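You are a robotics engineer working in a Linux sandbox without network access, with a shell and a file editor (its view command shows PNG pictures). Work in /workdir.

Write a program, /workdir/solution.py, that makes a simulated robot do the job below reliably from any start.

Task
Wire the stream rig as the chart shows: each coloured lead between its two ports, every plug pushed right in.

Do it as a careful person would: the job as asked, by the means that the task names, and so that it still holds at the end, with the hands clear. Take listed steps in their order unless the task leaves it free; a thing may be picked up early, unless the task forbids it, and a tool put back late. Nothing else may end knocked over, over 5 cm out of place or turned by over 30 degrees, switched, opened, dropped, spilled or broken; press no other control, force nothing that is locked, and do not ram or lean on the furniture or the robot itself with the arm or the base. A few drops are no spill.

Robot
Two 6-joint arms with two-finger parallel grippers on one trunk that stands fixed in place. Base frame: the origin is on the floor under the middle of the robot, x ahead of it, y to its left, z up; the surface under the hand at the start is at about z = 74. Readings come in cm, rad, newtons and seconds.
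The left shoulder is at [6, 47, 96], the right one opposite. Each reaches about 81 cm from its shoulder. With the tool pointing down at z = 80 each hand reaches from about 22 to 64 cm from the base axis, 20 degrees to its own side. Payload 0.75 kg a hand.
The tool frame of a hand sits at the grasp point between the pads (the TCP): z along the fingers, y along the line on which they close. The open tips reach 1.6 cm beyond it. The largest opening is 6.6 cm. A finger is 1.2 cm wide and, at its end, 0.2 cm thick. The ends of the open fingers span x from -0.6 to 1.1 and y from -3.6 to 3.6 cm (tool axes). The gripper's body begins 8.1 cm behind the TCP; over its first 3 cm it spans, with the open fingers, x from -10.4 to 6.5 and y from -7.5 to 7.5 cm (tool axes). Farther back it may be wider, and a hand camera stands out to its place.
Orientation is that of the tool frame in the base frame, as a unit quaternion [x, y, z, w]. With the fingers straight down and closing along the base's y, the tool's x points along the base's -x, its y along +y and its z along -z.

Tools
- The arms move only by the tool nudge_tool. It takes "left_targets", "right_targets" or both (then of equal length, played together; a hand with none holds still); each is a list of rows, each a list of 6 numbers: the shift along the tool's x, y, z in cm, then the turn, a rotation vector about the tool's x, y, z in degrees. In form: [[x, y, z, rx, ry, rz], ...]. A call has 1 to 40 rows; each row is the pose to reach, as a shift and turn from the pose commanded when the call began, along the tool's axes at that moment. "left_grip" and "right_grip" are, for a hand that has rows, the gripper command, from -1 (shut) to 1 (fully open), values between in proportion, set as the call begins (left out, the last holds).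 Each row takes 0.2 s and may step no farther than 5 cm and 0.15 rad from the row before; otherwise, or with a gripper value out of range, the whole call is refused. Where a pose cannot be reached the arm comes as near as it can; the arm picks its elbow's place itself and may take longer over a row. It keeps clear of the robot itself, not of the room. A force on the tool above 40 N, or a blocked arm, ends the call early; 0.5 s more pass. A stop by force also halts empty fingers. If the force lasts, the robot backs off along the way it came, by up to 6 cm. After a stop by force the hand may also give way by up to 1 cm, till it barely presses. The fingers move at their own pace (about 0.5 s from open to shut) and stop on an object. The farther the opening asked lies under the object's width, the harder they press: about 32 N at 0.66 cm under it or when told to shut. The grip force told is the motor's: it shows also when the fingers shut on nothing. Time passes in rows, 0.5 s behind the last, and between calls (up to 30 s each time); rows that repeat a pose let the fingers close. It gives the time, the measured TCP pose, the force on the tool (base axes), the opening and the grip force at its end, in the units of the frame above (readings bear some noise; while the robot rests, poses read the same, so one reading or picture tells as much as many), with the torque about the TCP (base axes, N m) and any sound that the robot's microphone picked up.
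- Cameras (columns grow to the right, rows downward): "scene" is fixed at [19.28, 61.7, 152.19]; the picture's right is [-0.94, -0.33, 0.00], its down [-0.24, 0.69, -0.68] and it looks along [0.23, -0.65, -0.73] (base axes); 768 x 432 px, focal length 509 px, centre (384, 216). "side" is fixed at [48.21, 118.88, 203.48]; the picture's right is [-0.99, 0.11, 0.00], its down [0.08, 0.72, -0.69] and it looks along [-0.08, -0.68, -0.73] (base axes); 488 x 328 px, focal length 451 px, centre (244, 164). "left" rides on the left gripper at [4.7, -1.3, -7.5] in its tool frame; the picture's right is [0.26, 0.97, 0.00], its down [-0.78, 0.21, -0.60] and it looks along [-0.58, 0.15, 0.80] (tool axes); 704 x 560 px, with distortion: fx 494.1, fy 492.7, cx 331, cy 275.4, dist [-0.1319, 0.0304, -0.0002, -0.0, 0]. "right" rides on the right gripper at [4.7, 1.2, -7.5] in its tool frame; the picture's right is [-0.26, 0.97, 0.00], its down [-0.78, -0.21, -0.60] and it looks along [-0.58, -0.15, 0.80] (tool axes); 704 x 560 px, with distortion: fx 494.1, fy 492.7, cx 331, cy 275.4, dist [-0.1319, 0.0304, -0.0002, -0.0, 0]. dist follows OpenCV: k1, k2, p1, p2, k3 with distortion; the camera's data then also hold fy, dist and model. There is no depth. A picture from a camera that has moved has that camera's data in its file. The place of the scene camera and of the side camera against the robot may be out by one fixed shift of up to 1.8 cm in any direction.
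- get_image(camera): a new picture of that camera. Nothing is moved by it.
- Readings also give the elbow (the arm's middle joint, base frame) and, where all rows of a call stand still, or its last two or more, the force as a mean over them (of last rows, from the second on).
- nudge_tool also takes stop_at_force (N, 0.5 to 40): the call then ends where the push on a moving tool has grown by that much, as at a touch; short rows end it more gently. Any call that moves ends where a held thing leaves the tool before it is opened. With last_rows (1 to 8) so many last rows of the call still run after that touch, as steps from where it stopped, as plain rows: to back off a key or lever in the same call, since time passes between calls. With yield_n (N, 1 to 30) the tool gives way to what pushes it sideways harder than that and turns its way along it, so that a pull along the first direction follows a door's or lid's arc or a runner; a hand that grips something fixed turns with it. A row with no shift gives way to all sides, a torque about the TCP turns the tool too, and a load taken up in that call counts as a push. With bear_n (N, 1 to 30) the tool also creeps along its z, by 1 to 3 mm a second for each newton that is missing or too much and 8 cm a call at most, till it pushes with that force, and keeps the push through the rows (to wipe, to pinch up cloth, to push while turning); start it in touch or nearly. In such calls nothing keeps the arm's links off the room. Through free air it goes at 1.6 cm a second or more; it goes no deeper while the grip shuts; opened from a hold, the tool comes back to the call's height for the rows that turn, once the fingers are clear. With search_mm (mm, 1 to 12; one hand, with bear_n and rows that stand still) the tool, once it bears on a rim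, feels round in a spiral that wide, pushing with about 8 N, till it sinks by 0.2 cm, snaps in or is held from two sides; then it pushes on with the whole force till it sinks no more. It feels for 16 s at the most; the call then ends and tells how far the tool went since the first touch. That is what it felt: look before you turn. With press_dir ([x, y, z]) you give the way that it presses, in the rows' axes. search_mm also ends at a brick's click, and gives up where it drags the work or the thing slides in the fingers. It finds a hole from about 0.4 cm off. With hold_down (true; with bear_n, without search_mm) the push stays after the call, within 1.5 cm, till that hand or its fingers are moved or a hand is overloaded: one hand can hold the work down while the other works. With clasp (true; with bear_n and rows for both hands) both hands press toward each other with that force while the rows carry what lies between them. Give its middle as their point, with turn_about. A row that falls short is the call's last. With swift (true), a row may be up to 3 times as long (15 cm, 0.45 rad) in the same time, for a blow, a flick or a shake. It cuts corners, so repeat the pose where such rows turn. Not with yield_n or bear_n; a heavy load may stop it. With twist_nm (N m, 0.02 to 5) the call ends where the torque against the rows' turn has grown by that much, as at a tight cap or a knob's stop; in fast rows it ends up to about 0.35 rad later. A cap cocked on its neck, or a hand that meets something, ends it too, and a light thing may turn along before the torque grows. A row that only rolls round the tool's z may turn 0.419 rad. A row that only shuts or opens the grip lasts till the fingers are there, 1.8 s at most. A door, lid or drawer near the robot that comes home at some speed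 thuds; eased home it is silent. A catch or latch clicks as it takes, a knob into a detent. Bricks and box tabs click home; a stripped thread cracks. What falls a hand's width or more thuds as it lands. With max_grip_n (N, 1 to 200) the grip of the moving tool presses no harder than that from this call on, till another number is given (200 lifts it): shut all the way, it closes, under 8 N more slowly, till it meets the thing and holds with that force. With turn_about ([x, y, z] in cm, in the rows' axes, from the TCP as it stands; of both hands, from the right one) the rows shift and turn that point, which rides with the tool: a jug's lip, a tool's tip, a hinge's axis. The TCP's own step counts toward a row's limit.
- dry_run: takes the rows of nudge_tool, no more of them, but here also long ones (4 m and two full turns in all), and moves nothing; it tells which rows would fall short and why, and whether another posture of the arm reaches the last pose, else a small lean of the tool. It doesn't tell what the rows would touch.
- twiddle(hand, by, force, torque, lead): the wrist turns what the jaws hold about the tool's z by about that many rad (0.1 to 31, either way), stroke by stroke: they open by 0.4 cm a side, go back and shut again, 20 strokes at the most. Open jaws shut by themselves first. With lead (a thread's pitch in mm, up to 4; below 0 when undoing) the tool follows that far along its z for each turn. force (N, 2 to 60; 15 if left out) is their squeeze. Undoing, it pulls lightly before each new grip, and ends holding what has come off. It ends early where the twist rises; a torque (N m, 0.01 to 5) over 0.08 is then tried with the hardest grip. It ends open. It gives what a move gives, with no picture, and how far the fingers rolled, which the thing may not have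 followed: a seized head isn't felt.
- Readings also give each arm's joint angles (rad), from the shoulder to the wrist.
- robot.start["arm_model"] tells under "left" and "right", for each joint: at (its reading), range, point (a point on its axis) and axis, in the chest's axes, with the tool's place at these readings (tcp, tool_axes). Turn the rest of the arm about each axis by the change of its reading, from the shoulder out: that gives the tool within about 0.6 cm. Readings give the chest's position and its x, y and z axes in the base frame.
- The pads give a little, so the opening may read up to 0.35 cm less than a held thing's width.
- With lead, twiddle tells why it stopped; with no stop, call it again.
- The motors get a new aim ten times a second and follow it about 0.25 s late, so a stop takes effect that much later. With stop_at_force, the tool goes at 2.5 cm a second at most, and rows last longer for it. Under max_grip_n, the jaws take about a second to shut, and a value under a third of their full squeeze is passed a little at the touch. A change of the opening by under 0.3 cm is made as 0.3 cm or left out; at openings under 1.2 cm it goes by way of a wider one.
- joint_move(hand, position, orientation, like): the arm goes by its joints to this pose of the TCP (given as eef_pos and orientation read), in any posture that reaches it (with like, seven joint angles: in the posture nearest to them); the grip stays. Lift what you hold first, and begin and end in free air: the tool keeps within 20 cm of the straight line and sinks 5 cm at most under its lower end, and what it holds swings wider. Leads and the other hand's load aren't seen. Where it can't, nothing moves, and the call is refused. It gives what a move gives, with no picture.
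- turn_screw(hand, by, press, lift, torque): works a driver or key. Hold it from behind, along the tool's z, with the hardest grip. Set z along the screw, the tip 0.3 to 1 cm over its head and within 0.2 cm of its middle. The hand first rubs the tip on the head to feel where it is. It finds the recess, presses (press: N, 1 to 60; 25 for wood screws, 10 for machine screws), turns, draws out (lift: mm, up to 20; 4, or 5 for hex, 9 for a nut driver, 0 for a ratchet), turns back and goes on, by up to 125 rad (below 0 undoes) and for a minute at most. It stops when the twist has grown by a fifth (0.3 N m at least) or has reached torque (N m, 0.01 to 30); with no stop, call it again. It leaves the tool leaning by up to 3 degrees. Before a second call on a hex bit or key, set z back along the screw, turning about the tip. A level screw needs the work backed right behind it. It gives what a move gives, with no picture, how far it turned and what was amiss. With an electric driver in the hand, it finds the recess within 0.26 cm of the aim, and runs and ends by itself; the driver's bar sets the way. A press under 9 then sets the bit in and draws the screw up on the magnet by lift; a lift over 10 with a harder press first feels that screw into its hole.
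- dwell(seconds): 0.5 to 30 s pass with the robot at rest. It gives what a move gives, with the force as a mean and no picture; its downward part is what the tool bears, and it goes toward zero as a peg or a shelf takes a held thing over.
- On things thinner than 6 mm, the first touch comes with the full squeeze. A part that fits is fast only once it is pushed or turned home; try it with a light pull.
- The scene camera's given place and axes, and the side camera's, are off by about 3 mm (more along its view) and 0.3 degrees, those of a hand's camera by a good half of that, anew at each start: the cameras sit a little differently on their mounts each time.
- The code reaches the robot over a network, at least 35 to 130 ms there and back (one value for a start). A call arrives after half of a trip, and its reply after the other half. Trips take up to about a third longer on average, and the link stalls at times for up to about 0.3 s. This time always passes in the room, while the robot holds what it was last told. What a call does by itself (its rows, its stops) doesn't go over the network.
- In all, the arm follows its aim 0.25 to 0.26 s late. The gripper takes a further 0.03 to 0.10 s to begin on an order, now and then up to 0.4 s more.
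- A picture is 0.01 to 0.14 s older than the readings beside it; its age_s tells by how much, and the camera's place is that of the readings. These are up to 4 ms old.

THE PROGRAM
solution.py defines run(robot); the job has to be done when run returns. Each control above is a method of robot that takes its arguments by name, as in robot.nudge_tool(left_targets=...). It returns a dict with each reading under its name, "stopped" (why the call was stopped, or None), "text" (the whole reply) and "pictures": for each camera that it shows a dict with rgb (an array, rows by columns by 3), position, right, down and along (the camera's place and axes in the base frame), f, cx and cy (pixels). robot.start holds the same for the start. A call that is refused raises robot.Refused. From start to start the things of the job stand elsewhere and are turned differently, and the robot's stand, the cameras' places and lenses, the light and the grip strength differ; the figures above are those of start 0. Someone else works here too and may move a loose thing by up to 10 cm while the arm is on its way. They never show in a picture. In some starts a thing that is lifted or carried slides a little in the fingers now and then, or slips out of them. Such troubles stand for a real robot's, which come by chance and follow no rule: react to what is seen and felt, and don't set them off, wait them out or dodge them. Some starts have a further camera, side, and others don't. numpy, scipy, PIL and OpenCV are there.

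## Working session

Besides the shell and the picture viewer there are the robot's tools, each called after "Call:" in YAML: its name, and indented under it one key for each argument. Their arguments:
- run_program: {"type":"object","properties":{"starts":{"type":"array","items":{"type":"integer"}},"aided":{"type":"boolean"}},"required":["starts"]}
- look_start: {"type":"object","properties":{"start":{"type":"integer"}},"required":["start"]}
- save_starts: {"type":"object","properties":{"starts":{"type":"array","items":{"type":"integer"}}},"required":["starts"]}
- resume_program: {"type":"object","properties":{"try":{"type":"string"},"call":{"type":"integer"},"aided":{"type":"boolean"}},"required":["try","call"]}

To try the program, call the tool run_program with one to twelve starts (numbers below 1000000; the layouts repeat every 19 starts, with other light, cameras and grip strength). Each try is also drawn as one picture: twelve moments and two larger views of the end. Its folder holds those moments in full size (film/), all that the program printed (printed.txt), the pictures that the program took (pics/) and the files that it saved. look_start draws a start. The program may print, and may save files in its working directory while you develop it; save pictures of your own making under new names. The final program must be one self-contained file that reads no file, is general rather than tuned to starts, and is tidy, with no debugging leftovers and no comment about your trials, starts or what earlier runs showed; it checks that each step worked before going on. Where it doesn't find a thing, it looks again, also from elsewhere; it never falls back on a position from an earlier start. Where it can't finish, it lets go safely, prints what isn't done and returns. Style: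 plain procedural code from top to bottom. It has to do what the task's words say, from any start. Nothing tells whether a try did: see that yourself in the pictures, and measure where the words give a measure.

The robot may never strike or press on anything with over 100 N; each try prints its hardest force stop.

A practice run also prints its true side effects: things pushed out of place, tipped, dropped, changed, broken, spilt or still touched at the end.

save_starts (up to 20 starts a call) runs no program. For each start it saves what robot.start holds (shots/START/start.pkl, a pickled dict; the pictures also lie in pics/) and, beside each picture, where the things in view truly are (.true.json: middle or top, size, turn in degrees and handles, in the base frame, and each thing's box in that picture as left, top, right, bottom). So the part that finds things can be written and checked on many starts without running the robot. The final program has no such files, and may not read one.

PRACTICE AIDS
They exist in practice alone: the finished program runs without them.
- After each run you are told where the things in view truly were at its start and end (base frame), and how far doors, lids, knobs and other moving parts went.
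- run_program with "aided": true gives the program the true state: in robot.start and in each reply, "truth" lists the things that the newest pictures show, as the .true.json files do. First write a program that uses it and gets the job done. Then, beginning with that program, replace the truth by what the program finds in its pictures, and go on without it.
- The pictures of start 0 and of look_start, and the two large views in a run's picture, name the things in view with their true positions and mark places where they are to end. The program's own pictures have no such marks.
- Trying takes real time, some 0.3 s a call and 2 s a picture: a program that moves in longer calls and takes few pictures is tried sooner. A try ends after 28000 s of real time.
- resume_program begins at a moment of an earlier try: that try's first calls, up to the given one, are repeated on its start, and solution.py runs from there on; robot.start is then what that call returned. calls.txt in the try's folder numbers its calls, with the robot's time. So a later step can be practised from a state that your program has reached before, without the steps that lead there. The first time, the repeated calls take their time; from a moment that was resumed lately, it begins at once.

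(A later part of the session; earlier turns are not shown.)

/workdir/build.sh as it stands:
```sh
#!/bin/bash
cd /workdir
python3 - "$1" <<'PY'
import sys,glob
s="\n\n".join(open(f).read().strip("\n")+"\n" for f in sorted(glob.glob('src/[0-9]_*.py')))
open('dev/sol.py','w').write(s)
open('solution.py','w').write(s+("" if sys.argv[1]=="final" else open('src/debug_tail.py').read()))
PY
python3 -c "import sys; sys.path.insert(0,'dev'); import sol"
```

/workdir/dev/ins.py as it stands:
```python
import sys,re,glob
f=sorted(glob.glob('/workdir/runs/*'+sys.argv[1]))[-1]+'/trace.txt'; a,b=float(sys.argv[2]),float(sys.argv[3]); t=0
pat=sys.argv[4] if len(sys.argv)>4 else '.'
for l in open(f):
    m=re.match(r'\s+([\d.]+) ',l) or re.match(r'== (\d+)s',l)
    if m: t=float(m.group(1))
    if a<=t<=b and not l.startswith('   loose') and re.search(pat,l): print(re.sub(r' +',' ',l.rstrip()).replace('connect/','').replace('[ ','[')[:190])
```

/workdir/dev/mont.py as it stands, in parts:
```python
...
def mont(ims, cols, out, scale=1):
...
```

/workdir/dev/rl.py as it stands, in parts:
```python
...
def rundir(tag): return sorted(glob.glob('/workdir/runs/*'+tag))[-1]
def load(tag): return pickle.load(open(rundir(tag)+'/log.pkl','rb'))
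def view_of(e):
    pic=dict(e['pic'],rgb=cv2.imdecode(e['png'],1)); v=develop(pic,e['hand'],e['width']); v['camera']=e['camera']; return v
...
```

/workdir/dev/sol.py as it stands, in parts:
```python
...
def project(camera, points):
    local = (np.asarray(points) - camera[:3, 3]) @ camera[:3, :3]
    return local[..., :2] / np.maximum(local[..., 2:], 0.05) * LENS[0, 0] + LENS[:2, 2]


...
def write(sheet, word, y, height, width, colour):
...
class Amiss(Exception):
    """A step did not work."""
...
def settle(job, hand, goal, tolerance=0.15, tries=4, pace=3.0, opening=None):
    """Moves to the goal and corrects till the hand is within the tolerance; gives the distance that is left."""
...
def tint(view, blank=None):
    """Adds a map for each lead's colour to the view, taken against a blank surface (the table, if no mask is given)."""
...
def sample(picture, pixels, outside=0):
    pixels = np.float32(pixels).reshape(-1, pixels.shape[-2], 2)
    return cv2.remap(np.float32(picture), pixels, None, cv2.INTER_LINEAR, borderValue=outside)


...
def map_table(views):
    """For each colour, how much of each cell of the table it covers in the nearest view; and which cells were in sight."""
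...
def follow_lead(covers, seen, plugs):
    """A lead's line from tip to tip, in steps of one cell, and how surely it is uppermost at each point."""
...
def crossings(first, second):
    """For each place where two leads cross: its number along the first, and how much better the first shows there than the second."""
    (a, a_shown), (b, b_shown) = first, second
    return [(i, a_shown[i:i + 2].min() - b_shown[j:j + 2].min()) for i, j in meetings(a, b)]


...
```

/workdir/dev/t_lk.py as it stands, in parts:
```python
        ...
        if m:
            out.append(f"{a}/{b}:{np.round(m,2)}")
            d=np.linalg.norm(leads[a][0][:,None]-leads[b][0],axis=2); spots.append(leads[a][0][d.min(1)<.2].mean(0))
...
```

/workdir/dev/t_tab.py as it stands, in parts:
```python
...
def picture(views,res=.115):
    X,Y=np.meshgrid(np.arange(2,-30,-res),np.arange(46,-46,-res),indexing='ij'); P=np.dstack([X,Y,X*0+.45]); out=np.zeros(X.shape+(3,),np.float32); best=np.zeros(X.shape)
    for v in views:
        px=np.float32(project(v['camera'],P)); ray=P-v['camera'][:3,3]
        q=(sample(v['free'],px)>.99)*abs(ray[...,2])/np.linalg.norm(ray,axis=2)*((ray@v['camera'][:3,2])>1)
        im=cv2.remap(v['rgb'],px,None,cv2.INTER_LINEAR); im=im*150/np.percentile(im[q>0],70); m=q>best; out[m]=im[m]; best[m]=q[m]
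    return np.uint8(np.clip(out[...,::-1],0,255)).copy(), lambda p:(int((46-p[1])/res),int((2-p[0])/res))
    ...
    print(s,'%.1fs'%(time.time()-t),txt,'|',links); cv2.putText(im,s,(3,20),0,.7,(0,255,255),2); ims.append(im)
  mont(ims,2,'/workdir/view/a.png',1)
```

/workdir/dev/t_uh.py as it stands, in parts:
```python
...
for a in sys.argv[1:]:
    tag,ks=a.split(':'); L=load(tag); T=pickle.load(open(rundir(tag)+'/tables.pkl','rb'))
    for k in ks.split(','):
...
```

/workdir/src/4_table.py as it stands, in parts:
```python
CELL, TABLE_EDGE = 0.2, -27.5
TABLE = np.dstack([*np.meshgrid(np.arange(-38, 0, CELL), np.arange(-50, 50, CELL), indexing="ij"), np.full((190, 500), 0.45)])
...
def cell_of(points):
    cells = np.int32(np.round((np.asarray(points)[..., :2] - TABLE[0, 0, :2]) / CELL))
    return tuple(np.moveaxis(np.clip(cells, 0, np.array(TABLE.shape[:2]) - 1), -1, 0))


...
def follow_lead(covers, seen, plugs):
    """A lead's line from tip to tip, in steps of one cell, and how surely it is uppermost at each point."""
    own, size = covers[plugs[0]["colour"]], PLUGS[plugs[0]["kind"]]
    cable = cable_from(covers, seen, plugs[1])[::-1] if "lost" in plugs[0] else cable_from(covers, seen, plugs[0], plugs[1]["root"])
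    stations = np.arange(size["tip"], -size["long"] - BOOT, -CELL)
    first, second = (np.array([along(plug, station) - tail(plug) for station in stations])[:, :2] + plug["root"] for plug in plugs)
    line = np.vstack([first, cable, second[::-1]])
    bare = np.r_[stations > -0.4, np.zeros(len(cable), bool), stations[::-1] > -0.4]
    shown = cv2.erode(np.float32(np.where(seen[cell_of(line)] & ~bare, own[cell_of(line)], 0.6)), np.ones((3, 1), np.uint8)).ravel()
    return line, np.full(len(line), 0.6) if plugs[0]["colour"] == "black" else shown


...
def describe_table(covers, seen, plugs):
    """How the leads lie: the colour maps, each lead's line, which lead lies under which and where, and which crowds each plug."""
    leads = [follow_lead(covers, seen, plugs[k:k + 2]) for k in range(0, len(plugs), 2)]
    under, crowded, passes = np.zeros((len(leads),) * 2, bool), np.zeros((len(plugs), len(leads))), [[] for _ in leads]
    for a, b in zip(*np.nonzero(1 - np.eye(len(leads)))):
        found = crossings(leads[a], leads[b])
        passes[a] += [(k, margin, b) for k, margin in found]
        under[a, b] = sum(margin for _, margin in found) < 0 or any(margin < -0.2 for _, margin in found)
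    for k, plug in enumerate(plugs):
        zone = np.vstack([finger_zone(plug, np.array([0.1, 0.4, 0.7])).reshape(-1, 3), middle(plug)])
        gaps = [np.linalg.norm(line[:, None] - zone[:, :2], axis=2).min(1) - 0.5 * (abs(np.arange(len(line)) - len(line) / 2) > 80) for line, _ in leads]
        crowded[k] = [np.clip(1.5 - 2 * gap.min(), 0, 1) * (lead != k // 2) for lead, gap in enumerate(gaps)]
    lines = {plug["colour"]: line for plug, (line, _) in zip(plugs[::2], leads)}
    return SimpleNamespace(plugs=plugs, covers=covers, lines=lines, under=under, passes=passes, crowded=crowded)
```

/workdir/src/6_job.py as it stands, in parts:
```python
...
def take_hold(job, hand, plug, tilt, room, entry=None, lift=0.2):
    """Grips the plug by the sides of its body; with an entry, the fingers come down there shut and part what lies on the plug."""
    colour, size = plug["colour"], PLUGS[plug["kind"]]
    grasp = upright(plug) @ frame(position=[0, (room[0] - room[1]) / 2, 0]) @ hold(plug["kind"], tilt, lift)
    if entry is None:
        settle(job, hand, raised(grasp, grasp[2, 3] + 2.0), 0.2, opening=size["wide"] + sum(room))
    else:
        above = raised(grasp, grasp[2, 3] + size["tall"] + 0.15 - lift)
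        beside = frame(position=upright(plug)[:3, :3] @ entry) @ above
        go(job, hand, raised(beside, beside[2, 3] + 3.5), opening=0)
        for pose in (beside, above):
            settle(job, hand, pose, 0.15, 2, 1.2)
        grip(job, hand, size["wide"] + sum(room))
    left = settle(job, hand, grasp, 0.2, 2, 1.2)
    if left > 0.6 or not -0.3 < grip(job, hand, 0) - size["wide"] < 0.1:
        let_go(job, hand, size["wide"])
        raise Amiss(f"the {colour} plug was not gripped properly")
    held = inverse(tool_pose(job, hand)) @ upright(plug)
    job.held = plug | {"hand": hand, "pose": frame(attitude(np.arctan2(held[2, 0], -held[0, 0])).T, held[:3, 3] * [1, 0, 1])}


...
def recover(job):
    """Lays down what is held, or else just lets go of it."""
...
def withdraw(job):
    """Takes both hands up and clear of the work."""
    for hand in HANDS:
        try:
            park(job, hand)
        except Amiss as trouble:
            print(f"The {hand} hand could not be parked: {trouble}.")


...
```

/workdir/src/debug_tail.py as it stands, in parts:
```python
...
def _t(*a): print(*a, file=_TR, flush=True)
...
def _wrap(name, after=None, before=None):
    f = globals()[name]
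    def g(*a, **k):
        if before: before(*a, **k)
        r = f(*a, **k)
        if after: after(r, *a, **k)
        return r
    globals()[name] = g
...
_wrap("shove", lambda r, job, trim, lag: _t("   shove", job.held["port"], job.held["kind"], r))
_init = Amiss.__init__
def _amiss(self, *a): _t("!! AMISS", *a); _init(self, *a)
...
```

Call:
run_program:
  starts: [19,21,24,31]

```text
start 19: the program ran to its end; ended at 212 s after 138 calls; force stops 0; side effects: none; picture: runs/028_start19/film.png
truly, at the start (base frame, cm): blue lead middle [37.8, 27.3, 74.3]; blue plug middle [48.5, 27.7, 74.7], turned -102.0 degrees; blue plug middle [47.5, 22.6, 74.7], turned -102.0 degrees; red lead middle [40.6, 9.6, 74.4]; red plug middle [48.3, 16.6, 74.5], turned -61.0 degrees; red plug middle [50.5, 11.9, 74.5], turned -60.0 degrees; black lead middle [33.3, 8.4, 74.6]; black plug middle [40.7, 15.9, 74.6], turned -58.0 degrees; black plug middle [42.4, 11.4, 74.7], turned -51.0 degrees; purple lead middle [34.3, 6.1, 74.5]; purple plug middle [43.9, 2.6, 74.6], turned -126.0 degrees; purple plug middle [41.9, -1.0, 74.6], turned -119.0 degrees; yellow lead middle [39.6, -10.1, 74.3]; yellow plug middle [49.6, -6.9, 74.7], turned -86.0 degrees; yellow plug middle [49.9, -12.1, 74.7], turned -86.0 degrees; orange lead middle [36.6, -17.0, 74.3]
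truly, at the end (base frame, cm): blue lead middle [43.7, 26.8, 77.1]; blue plug middle [52.6, 16.4, 78.0], turned 90.0 degrees; blue plug middle [52.6, 37.2, 78.0], turned 90.0 degrees; red lead middle [40.2, 10.1, 74.4]; red plug middle [48.0, 16.8, 74.5], turned -69.0 degrees; red plug middle [50.6, 11.9, 74.5], turned -60.0 degrees; black lead middle [32.5, 7.1, 74.4]; black plug middle [39.4, 15.4, 74.6], turned -60.0 degrees; black plug middle [43.9, 5.0, 74.6], turned -87.0 degrees; purple lead middle [33.4, 5.8, 74.4]; purple plug middle [44.6, 10.1, 74.5], turned -77.0 degrees; purple plug middle [41.6, -1.3, 74.5], turned -109.0 degrees; yellow lead middle [39.6, -10.1, 74.3]; yellow plug middle [49.6, -6.9, 74.7], turned -86.0 degrees; yellow plug middle [49.9, -12.1, 74.7], turned -86.0 degrees; orange lead middle [36.6, -17.0, 74.3]
real 197s cpu 31s pics 30 rss 274

start 21: the program ran to its end; ended at 140 s after 84 calls; force stops 1, the hardest at 44 N; side effects: none; picture: runs/028_start21/film.png
truly, at the start (base frame, cm): blue lead middle [34.4, 26.9, 74.3]; blue plug middle [45.0, 28.6, 74.7], turned -95.0 degrees; blue plug middle [44.6, 23.4, 74.7], turned -95.0 degrees; red lead middle [39.9, 16.7, 74.3]; red plug middle [50.3, 16.5, 74.5], turned -106.0 degrees; red plug middle [48.9, 11.5, 74.5], turned -106.0 degrees; black lead middle [39.3, 3.2, 74.3]; black plug middle [49.5, 3.5, 74.6], turned -103.0 degrees; black plug middle [48.4, -1.6, 74.6], turned -103.0 degrees; purple lead middle [33.9, -11.0, 74.3]; purple plug middle [44.1, -7.9, 74.5], turned -84.0 degrees; purple plug middle [43.9, -13.6, 74.8], turned -90.0 degrees; yellow lead middle [40.5, -16.6, 74.4]; yellow plug middle [50.7, -18.8, 74.7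], turned -117.0 degrees; yellow plug middle [48.4, -23.4, 74.7], turned -117.0 degrees; orange lead middle [35.6, -32.0, 74.3]
truly, at the end (base frame, cm): blue lead middle [34.7, 26.7, 74.3]; blue plug middle [45.0, 28.6, 74.7], turned -95.0 degrees; blue plug middle [45.0, 22.9, 74.7], turned -97.0 degrees; red lead middle [39.9, 16.7, 74.3]; red plug middle [50.3, 16.5, 74.5], turned -106.0 degrees; red plug middle [48.9, 11.5, 74.5], turned -106.0 degrees; black lead middle [33.8, 21.9, 74.7]; black plug middle [43.8, 20.1, 74.8], turned 98.0 degrees; black plug middle [43.5, 25.6, 74.6], turned 94.0 degrees; purple lead middle [33.7, -11.4, 74.3]; purple plug middle [44.1, -7.9, 74.5], turned -84.0 degrees; purple plug middle [43.0, -17.8, 74.5], turned -114.0 degrees; yellow lead middle [40.4, -16.9, 74.4]; yellow plug middle [50.7, -18.7, 74.7], turned -114.0 degrees; yellow plug middle [48.4, -23.4, 74.7], turned -117.0 degrees; orange lead middle [35.6, -32.0, 74.3]
real 129s cpu 27s pics 23 rss 273

start 24: the program ran to its end; ended at 162 s after 110 calls; force stops 0; side effects: none; picture: runs/028_start24/film.png
truly, at the start (base frame, cm): blue lead middle [41.1, 30.8, 74.3]; blue plug middle [49.5, 37.4, 74.7], turned -66.0 degrees; blue plug middle [51.6, 32.6, 74.7], turned -66.0 degrees; red lead middle [37.6, 22.8, 74.3]; red plug middle [47.2, 26.8, 74.5], turned -82.0 degrees; red plug middle [47.8, 21.6, 74.5], turned -83.0 degrees; black lead middle [41.2, 10.0, 74.4]; black plug middle [50.6, 15.6, 74.6], turned -70.0 degrees; black plug middle [50.7, 10.3, 74.6], turned -68.0 degrees; purple lead middle [38.9, 3.4, 74.5]; purple plug middle [49.2, 4.2, 74.5], turned -101.0 degrees; purple plug middle [48.5,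 -1.0, 74.5], turned -99.0 degrees; yellow lead middle [38.0, -7.1, 74.3]; yellow plug middle [48.2, -4.6, 74.7], turned -91.0 degrees; yellow plug middle [48.1, -9.8, 74.7], turned -91.0 degrees; orange lead middle [29.2, -21.2, 74.3]
truly, at the end (base frame, cm): blue lead middle [43.7, 26.8, 77.0]; blue plug middle [52.6, 16.4, 78.0], turned 90.0 degrees; blue plug middle [52.6, 37.2, 78.0], turned 90.0 degrees; red lead middle [37.4, 22.4, 74.3]; red plug middle [46.8, 26.5, 74.5], turned -78.0 degrees; red plug middle [47.8, 21.6, 74.5], turned -83.0 degrees; black lead middle [41.2, 10.0, 74.4]; black plug middle [50.6, 15.6, 74.6], turned -70.0 degrees; black plug middle [50.7, 10.3, 74.6], turned -68.0 degrees; purple lead middle [38.9, 3.4, 74.5]; purple plug middle [49.2, 4.2, 74.5], turned -101.0 degrees; purple plug middle [48.5, -1.0, 74.5], turned -99.0 degrees; yellow lead middle [38.0, -7.1, 74.3]; yellow plug middle [48.2, -4.6, 74.7], turned -91.0 degrees; yellow plug middle [48.1, -9.8, 74.7], turned -91.0 degrees; orange lead middle [29.2, -21.2, 74.3]
real 152s cpu 27s pics 29 rss 308

start 31: the program ran to its end; ended at 173 s after 117 calls; force stops 0; side effects: none; picture: runs/028_start31/film.png
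truly, at the start (base frame, cm): blue lead middle [35.1, 38.5, 74.3]; blue plug middle [45.6, 40.7, 74.7], turned -92.0 degrees; blue plug middle [45.4, 35.5, 74.7], turned -92.0 degrees; red lead middle [36.7, 22.5, 74.4]; red plug middle [46.2, 27.0, 74.5], turned -79.0 degrees; red plug middle [46.9, 21.9, 74.5], turned -78.0 degrees; black lead middle [38.8, 16.1, 74.4]; black plug middle [48.8, 14.6, 74.6], turned -113.0 degrees; black plug middle [47.2, 10.3, 74.6], turned -112.0 degrees; purple lead middle [34.9, -0.3, 74.3]; purple plug middle [44.1, 4.5, 74.5], turned -77.0 degrees; purple plug middle [45.3, -0.6, 74.5], turned -77.0 degrees; yellow lead middle [36.4, -8.2, 74.3]; yellow plug middle [46.7, -6.5, 74.7], turned -95.0 degrees; yellow plug middle [46.2, -11.7, 74.7], turned -95.0 degrees; orange lead middle [38.8, -16.0, 74.3]
truly, at the end (base frame, cm): blue lead middle [43.7, 26.8, 77.2]; blue plug middle [52.6, 16.4, 78.0], turned 90.0 degrees; blue plug middle [52.6, 37.2, 78.0], turned 90.0 degrees; red lead middle [36.7, 22.6, 74.4]; red plug middle [46.0, 27.3, 74.5], turned -77.0 degrees; red plug middle [47.0, 21.9, 74.5], turned -78.0 degrees; black lead middle [38.9, 18.6, 74.3]; black plug middle [49.1, 25.0, 74.6], turned -73.0 degrees; black plug middle [47.3, 10.3, 74.6], turned -115.0 degrees; purple lead middle [34.9, -0.3, 74.3]; purple plug middle [44.1, 4.5, 74.5], turned -77.0 degrees; purple plug middle [45.3, -0.6, 74.5], turned -77.0 degrees; yellow lead middle [36.4, -8.2, 74.3]; yellow plug middle [46.7, -6.5, 74.7], turned -95.0 degrees; yellow plug middle [46.2, -11.7, 74.7], turned -95.0 degrees; orange lead middle [38.8, -16.0, 74.3]
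real 156s cpu 26s pics 27 rss 273
```

```bash
cd /workdir/dev; for s in 19 21 24 31; do N=80 python3 sm.py 028_start$s | cut -c1-150; grep "plan #" ../runs/028_start$s/trace.txt | tail -1; done
```

```text
#### 028_start19
37s UNHOOK Pl(-9.8,0.8,-37;0.98) #0 P<K,P<R,R<K,R<P l15 put-9.6,7.9,30
63s UNHOOK Kr(-12.0,10.2,35;0.91) #1 K<P,P<K,P<R,R<K ov 15 0.0,0.0 0.0 l15 put-9.7,2.7,1
90s blue -23,27>33 #2 K<P,P<R l
134s Bl(-9.1,36.5,2;0.98) #3 K<P,P<R l10 +
170s Br(-4.9,27.8,-21;0.98) #4 K<P,P<R l10 +
   plan #5 | un K<P P<R R<B
#### 028_start21
38s UNHOOK Pr(-9.8,-5.8,-0;0.98) #0 P<Y,Y<P r15 put-10.7,-9.6,-28
62s black -21,12>30 #1 P<Y l
107s Kl(-10.1,33.6,5;0.94) #2 B<K,P<Y,R<K l10 [17:stop 1 (left ]
123s Kl(-10.1,33.6,4;0.94) #3 B<K,P<Y,R<K l10 [20:grip]
   plan #4 | un B<K P<Y R<K
#### 028_start24
49s blue -19,26>33 #0 P<K l
96s Bl(-9.3,37.4,4;0.98) #1 K<P,P<K l10 +
127s Br(-5.9,27.4,-23;0.98) #2 K<P,P<K l10 +
   plan #3 | un K<B K<P P<K R<B
#### 028_start31
37s UNHOOK Kl(-4.9,12.6,-23;0.94) #0 K<R,R<K l15 put-4.6,23.0,19
59s blue -26,37>33 #1 K<R l
100s Bl(-9.3,36.7,0;0.98) #2 K<R l10 +
134s Br(-4.0,28.5,-14;0.98) #3 K<R l10 +
   plan #4 | un K<B K<R R<B
```

```bash
cd /workdir/dev; cat > t_un.py <<'EOF'
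from t_tab import *
# crossing margins on logged surveys: TAG:k ...
ims=[]
for a in sys.argv[1:]:
    tag,ks=a.split(':'); L=load(tag); T=pickle.load(open(rundir(tag)+'/tables.pkl','rb'))
    for k in ks.split(','):
        t=T[int(k)]; views=[tint(view_of(L[i])) for i in t['pics']]; im,px=picture(views,float(os.environ.get('RES',.1)))
        covers,seen=map_table(views); pl=t['plugs']; leads={pl[j]['colour']:follow_lead(covers,seen,pl[j:j+2]) for j in range(0,len(pl),2)}
        for c,(line,_) in leads.items():
            if os.environ.get('LINES'): cv2.polylines(im,[np.int32([px(p) for p in line])],False,(255,255,255),1); cv2.circle(im,px(line[len(line)//2]),4,(255,255,0),1)
        print(tag,k,*[f"{a}/{b}:"+','.join('%d:%.2f'%c for c in crossings(leads[a],leads[b])) for a,b in itertools.combinations(leads,2) if crossings(leads[a],leads[b])])
        cv2.putText(im,tag[4:]+' #'+k,(3,im.shape[0]-6),0,.6,(0,255,255),2); ims.append(im)
mont(ims,2 if len(ims)>1 else 1,'/workdir/view/a.png',1)
EOF
python3 t_un.py 028_start19:1,2 028_start24:0,1 028_start21:2 028_start31:1; python3 ins.py 028_start21 100 125 | cut -c1-170
```

```text
028_start19 1 black/purple:70:0.60,85:0.60,118:-0.24,157:0.43 black/red:145:0.34 purple/red:64:0.00
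028_start19 2 black/purple:113:-0.32 purple/red:63:-0.85
028_start24 0 black/purple:113:-0.38,132:0.43
028_start24 1 black/purple:113:-0.36,131:0.48
028_start21 2 black/blue:83:0.47 black/red:141:0.39,173:0.60 purple/yellow:147:-0.85
028_start31 1 black/red:102:-0.31
 100.4 l park/travel/go [-26.43 29.76 9.42] [-91. 0. 0.] F [-0. -0. -4.] w 1.79
 103.8 l travel/swing/go [-21.8 24.78 27.55] [-1. -18. -0.] F [0. -1. -4.] w 6.59
 106.8 l travel/swing/go [-13.01 19.42 41.83] [78. -8. -36.] F [-7. 4. -5.] w 6.59
 pic 15 l survey/look marks 52 True [0.07 0.08 -0.03]
 pic 16 r survey/look marks 52 True [0.06 -0.07 -0.02]
 plan #2 | un B<K P<Y R<K
== 107s Kl(-10.1,33.6,5;0.94)
 112.8 l travel/swing/go [-12.61 32.97 8.85] [5. -0. 10.] F [1. 0. 3.] w 6.59
 pic 17 l move_plug/find_again/look marks 29 True [-0.09 -0. -0.15]
 again Kl(-10.1,33.7,4;0.96) z 0.58 [4. -0. 1.]
 take left 10 [0.5 0.3] 0.2
 114.5 l take_hold/settle/go [-10.06 34.03 3.84] [4. -0. 11.] F [-3. 2. 2.] w 2.89
 115.3 l take_hold/settle/go [-10.34 33.56 3.83] [4. -0. 10.] F [-4. 2. 1.] w 2.89
 116.2 l take_hold/settle/go [-10.24 33.79 3.85] [4. 0. 10.] F [-4. 3. 1.] w 2.89
 117.2 l take_hold/settle/go [-9.99 33.75 3.14] [4. -1. 11.] F [-9. 6. 29.] w 2.77
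 118.3 l take_hold/settle/go [-9.71 33.58 3.2 ] [4. -1. 11.] F [2. -2. 4.] w 2.89 stopped in row 1 (left hand): the force on the tool passed its limit at 44 N (th
!! AMISS stopped in row 1 (left hand): the force on the tool passed its limit at 44 N (the readings are from after the stop); the commanded pose is now the measured one
 119.5 l park/travel/go [-9.94 33.7 9.2 ] [4. -0. 11.] F [0. -1. -4.] w 2.61
 122.7 l travel/swing/go [-13.35 19.59 42.4 ] [78. -10. -36.] F [-2. 2. -4.] w 6.59
 pic 18 l survey/look marks 54 True [0.06 0.08 -0.03]
 pic 19 r survey/look marks 52 True [0.04 -0.05 -0.02]
 plan #3 | un B<K P<Y R<K
== 123s Kl(-10.1,33.6,4;0.94)
```

View /workdir/view/a.png

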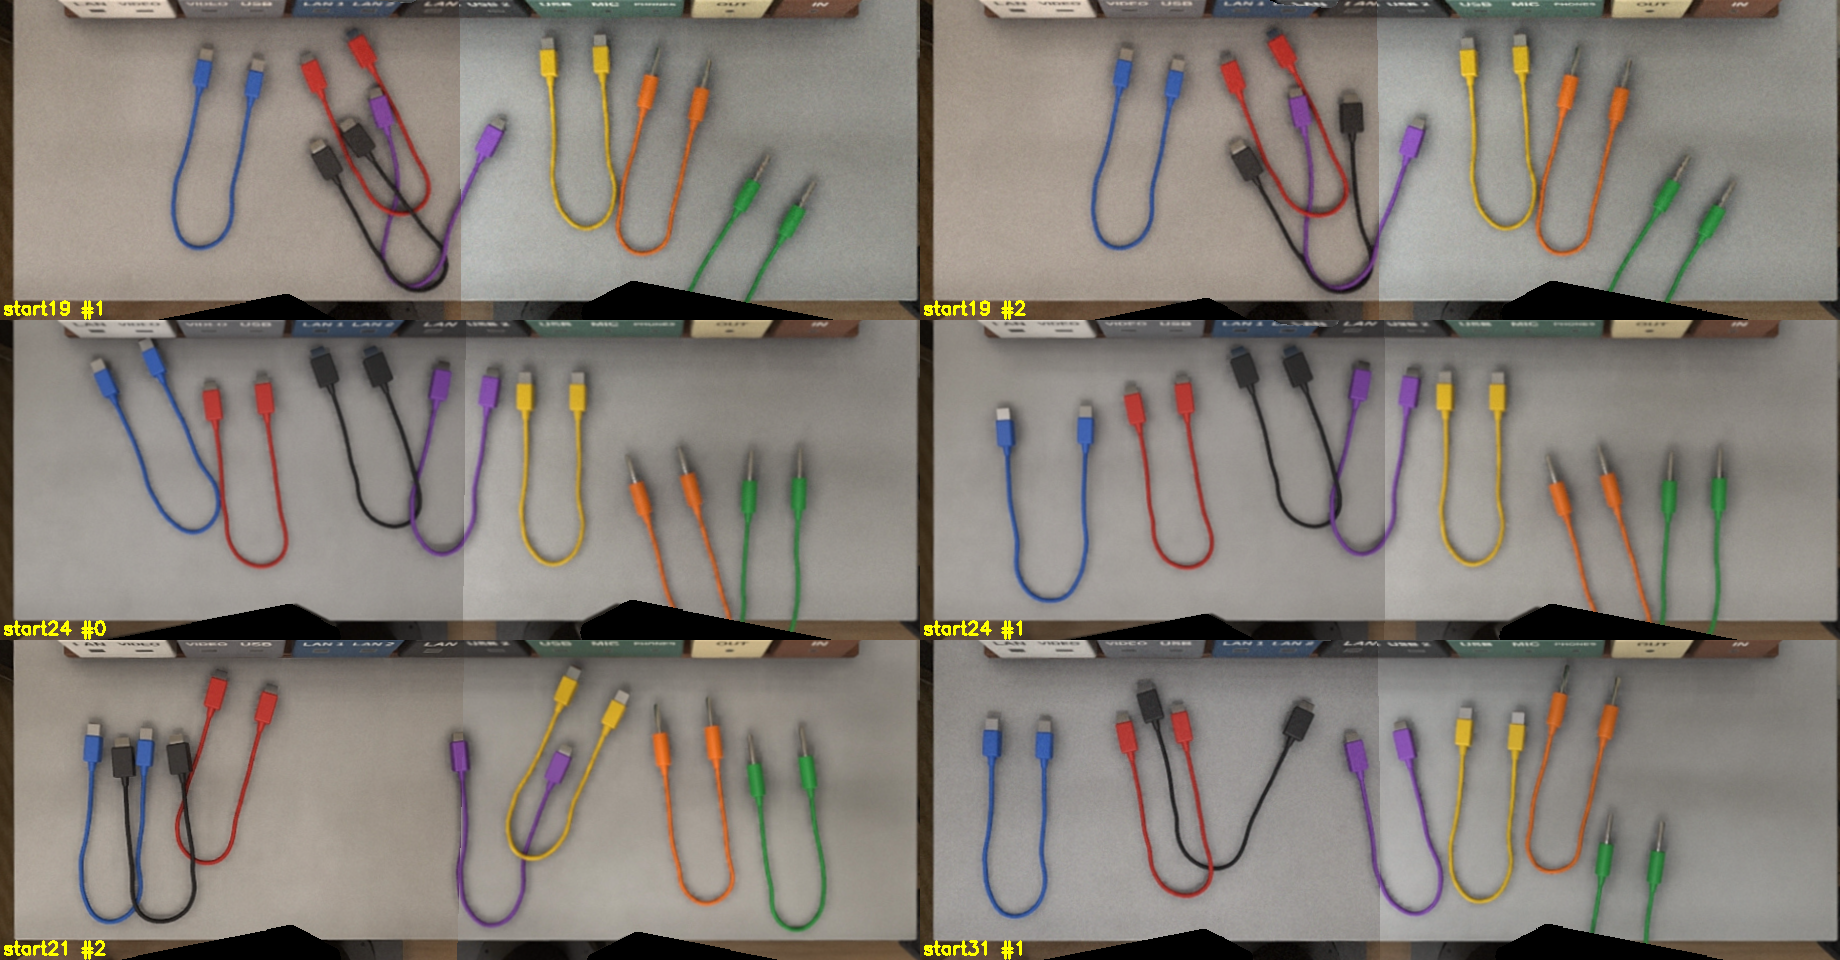

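```bash
cd /workdir/dev; python3 - <<'EOF'
from t_tab import *
for tag,k in (('028_start24',0),('028_start24',1),('028_start19',2),('028_start19',1)):
    T=pickle.load(open(rundir(tag)+'/tables.pkl','rb'))[k]
    print(tag,k,T['pics'],{c:[(int(a),round(float(b),2),list(T['lines'])[o][:2]) for a,b,o in p] for c,p in zip(T['lines'],T['passes']) if p})
L=load('028_start19'); ims=[]
T=pickle.load(open(rundir('028_start19')+'/tables.pkl','rb'))[2]
for tag,k,x0,y0 in (('028_start19',2,-14,13),('028_start24',0,-10,13)):
    T=pickle.load(open(rundir(tag)+'/tables.pkl','rb'))[k]; L=load(tag)
    for i in T['pics']:
        v=view_of(L[i]); X,Y=np.meshgrid(np.arange(x0,x0-14,-.03),np.arange(y0,y0-14,-.03),indexing='ij'); P=np.dstack([X,Y,X*0+.45])
        im=cv2.remap(v['rgb'],np.float32(project(v['camera'],P)),None,cv2.INTER_CUBIC); im=np.uint8(np.clip(im*170/np.percentile(im,70),0,255))[...,::-1].copy()
        if i==T['pics'][0]: ims.append(im.copy())
        for c in ('black','purple'): cv2.polylines(im,[np.int32([((y0-p[1])/.03,(x0-p[0])/.03) for p in T['lines'][c]])],False,(255,255,255) if c=='black' else (0,255,0),1)
        ims.append(im)
mont(ims,3,'/workdir/view/a.png',1)
EOF
sed -n 1,22p ../runs/028_start24/trace.txt | grep -v "^      " | cut -c1-200
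```

```text
028_start24 0 [10, 11] {'black': [(112, -0.16, 'pu'), (132, 0.43, 'pu')], 'purple': [(61, -0.43, 'bl'), (80, 0.16, 'bl')]}
028_start24 1 [17, 18] {'black': [(111, -0.29, 'pu'), (132, 0.5, 'pu')], 'purple': [(61, -0.5, 'bl'), (81, 0.29, 'bl')]}
028_start19 2 [16, 17] {'black': [(114, -0.3, 'pu')], 'purple': [(128, 0.3, 'bl'), (64, -0.79, 're')], 'red': [(92, 0.79, 'pu')]}
028_start19 1 [13, 14] {'black': [(68, 0.6, 'pu'), (85, 0.6, 'pu'), (117, -0.24, 'pu'), (157, 0.44, 'pu'), (145, 0.35, 're')], 'purple': [(53, -0.44, 'bl'), (88, -0.6, 'bl'), (106, -0.6, 'bl'), (132, 0.24, 'bl'), (63, -0.89, 're')], 'red': [(102, -0.35, 'bl'), (92, 0.89, 'pu')]}
   pic 0 l find_bearings/look marks 67 True [-2.04 -1.53  0.11]
   pic 1 r find_bearings/look marks 80 True [ 2.07 -2.4   0.7 ]
   pic 2 l find_bearings/view_from/look marks 65 True [-0.11  0.12  0.04]
   pic 3 l find_bearings/view_from/look marks 46 True [-0.21  0.13 -0.06]
   pic 4 l find_bearings/view_from/look marks 63 True [ 0.07 -0.    0.04]
   pic 5 l find_bearings/view_from/look marks 0 False [0. 0. 0.]
   pic 6 r find_bearings/view_from/look marks 67 True [-0.04  0.14 -0.03]
   pic 7 r find_bearings/view_from/look marks 44 True [-0.16 -0.01  0.12]
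   pic 8 r find_bearings/view_from/look marks 58 True [ 0.22 -0.09 -0.  ]
   pic 9 r find_bearings/view_from/look marks 0 False [0. 0. 0.]
   pic 10 l survey/look marks 54 True [0.06 0.05 0.01]
```

View /workdir/view/a.png

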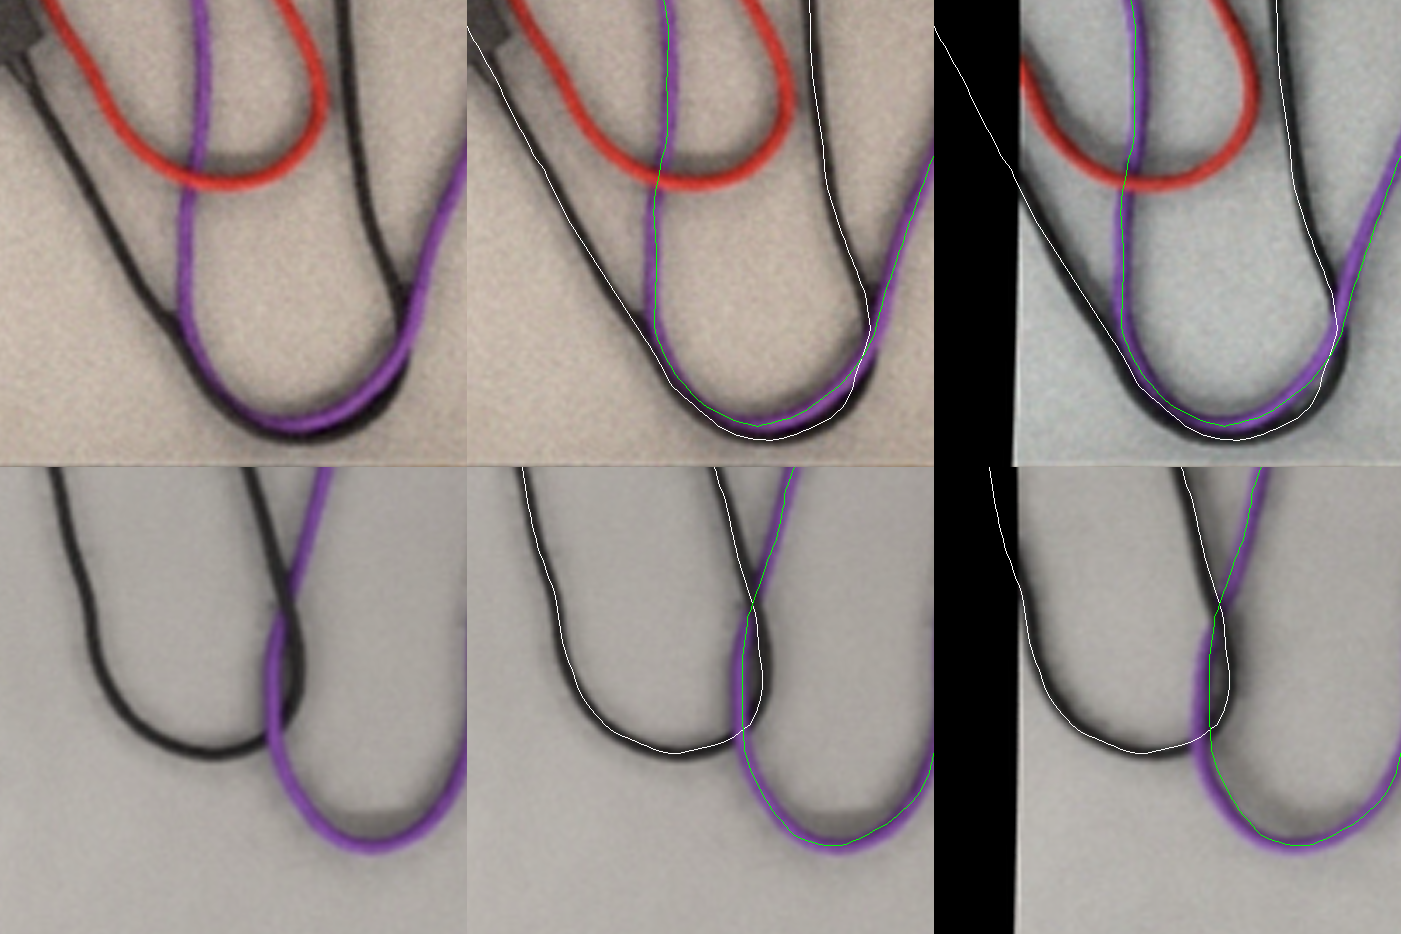

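```bash
cd /workdir; python3 - <<'EOF'
p='src/4_table.py'; s=open(p).read()
s=s.replace('''    shown = cv2.erode(np.float32(np.where(seen[cell_of(line)] & ~bare, own[cell_of(line)], 0.6)), np.ones((3, 1), np.uint8)).ravel()
''','''    across = line + np.gradient(line, axis=0)[:, ::-1] * [1, -1] * np.array([-0.7, 0, 0.7])[:, None, None]
    shown = np.where(seen[cell_of(line)] & ~bare, sample(own, (across - TABLE[0, 0, :2])[..., ::-1] / CELL).max(0), 0.6)
    shown = cv2.erode(np.float32(shown), np.ones((3, 1), np.uint8)).ravel()
''')
open(p,'w').write(s)
p='src/6_job.py'; s=open(p).read()
s=s.replace('''    left = settle(job, hand, grasp, 0.2, 2, 1.2)
    if left > 0.6''','''    left = settle(job, hand, grasp, 0.2, 1, 1.2)
    if 0.2 < left < 1:
        left = settle(job, hand, grasp, 0.2, 1, 1.2)
    if left > 0.6''')
open(p,'w').write(s)
EOF
./build.sh dbg; cd dev; python3 t_un.py 028_start19:0,1,2,3 028_start24:0,1,2,3 028_start21:0,1,2 028_start31:0,1,2 027_start23:0,1,5,11 027_start22:0,1,2 027_start24:0,1,2,3 027_start31:0,1,2| cut -c1-220
```

```text
028_start19 0 black/purple:65:0.36,84:0.50,125:-0.25,158:0.31 black/red:144:0.34 purple/red:39:0.87,66:-0.73
028_start19 1 black/purple:70:0.60,85:0.60,118:-0.25,157:0.35 black/red:145:0.33 purple/red:64:-0.83
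028_start19 2 black/purple:113:-0.30 purple/red:63:-0.80
028_start19 3 black/purple:113:-0.28 purple/red:64:-0.88
028_start24 0 black/purple:113:-0.29,132:0.40
028_start24 1 black/purple:113:-0.28,131:0.44
028_start24 2 black/purple:113:-0.32,132:0.37
028_start24 3 black/blue:7:-0.35 black/purple:113:-0.27,131:0.43 blue/red:121:0.80,149:0.83
028_start21 0 purple/yellow:147:-0.83,180:0.77
028_start21 1 purple/yellow:146:-0.86
028_start21 2 black/blue:83:0.40 black/red:141:0.37,173:0.59 purple/yellow:147:-0.81
028_start31 0 black/red:75:0.46,98:-0.27
028_start31 1 black/red:102:-0.22
028_start31 2 black/red:103:-0.24
027_start23 0 blue/red:101:0.72,134:0.82 purple/yellow:147:0.67
027_start23 1 blue/red:100:0.76,130:0.81 purple/yellow:148:0.60
027_start23 5
027_start23 11 black/blue:93:-0.28 red/yellow:161:0.83
027_start22 0 black/purple:158:0.33
027_start22 1 black/purple:160:0.35
027_start22 2 black/purple:159:0.33
027_start24 0 black/purple:113:-0.27,132:0.40
027_start24 1 black/purple:114:-0.28,131:0.43
027_start24 2 black/purple:113:-0.33,131:0.38 green/orange:21:-0.86
027_start24 3 black/purple:113:-0.27,131:0.38
027_start31 0 black/red:76:0.38,98:-0.25
027_start31 1 black/red:75:0.43,99:-0.24
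027_start31 2 black/red:76:0.41,98:-0.23
```

```bash
cd /workdir; python3 - <<'EOF'
p='src/4_table.py'; s=open(p).read()
s=s.replace("CELL, TABLE_EDGE = 0.2, -27.5","CELL, TABLE_EDGE, HALF_SHOWN = 0.2, -27.5, 0.54")
s=s.replace(".max(0), 0.6)",".max(0), HALF_SHOWN)").replace("np.full(len(line), 0.6)","np.full(len(line), HALF_SHOWN)").replace("margin < -0.2 for","margin < -0.15 for")
open(p,'w').write(s)
p='src/6_job.py'; s=open(p).read()
s=s.replace('''        except Amiss as trouble:
            last_trouble = trouble
            recover(job)''','''        except Exception as trouble:
            last_trouble = trouble
            recover(job)''')
open(p,'w').write(s)
p='src/debug_tail.py'; s=open(p).read()
s=s.replace('''_init = Amiss.__init__''','''_wrap("recover", before=lambda job: sys.exc_info()[0] is not Amiss and (_t("!! AMISS BUG", traceback.format_exc()), print(traceback.format_exc()[-400:])))
_init = Amiss.__init__''')
open(p,'w').write(s)
EOF
./build.sh dbg
```

```text
(no output)
```

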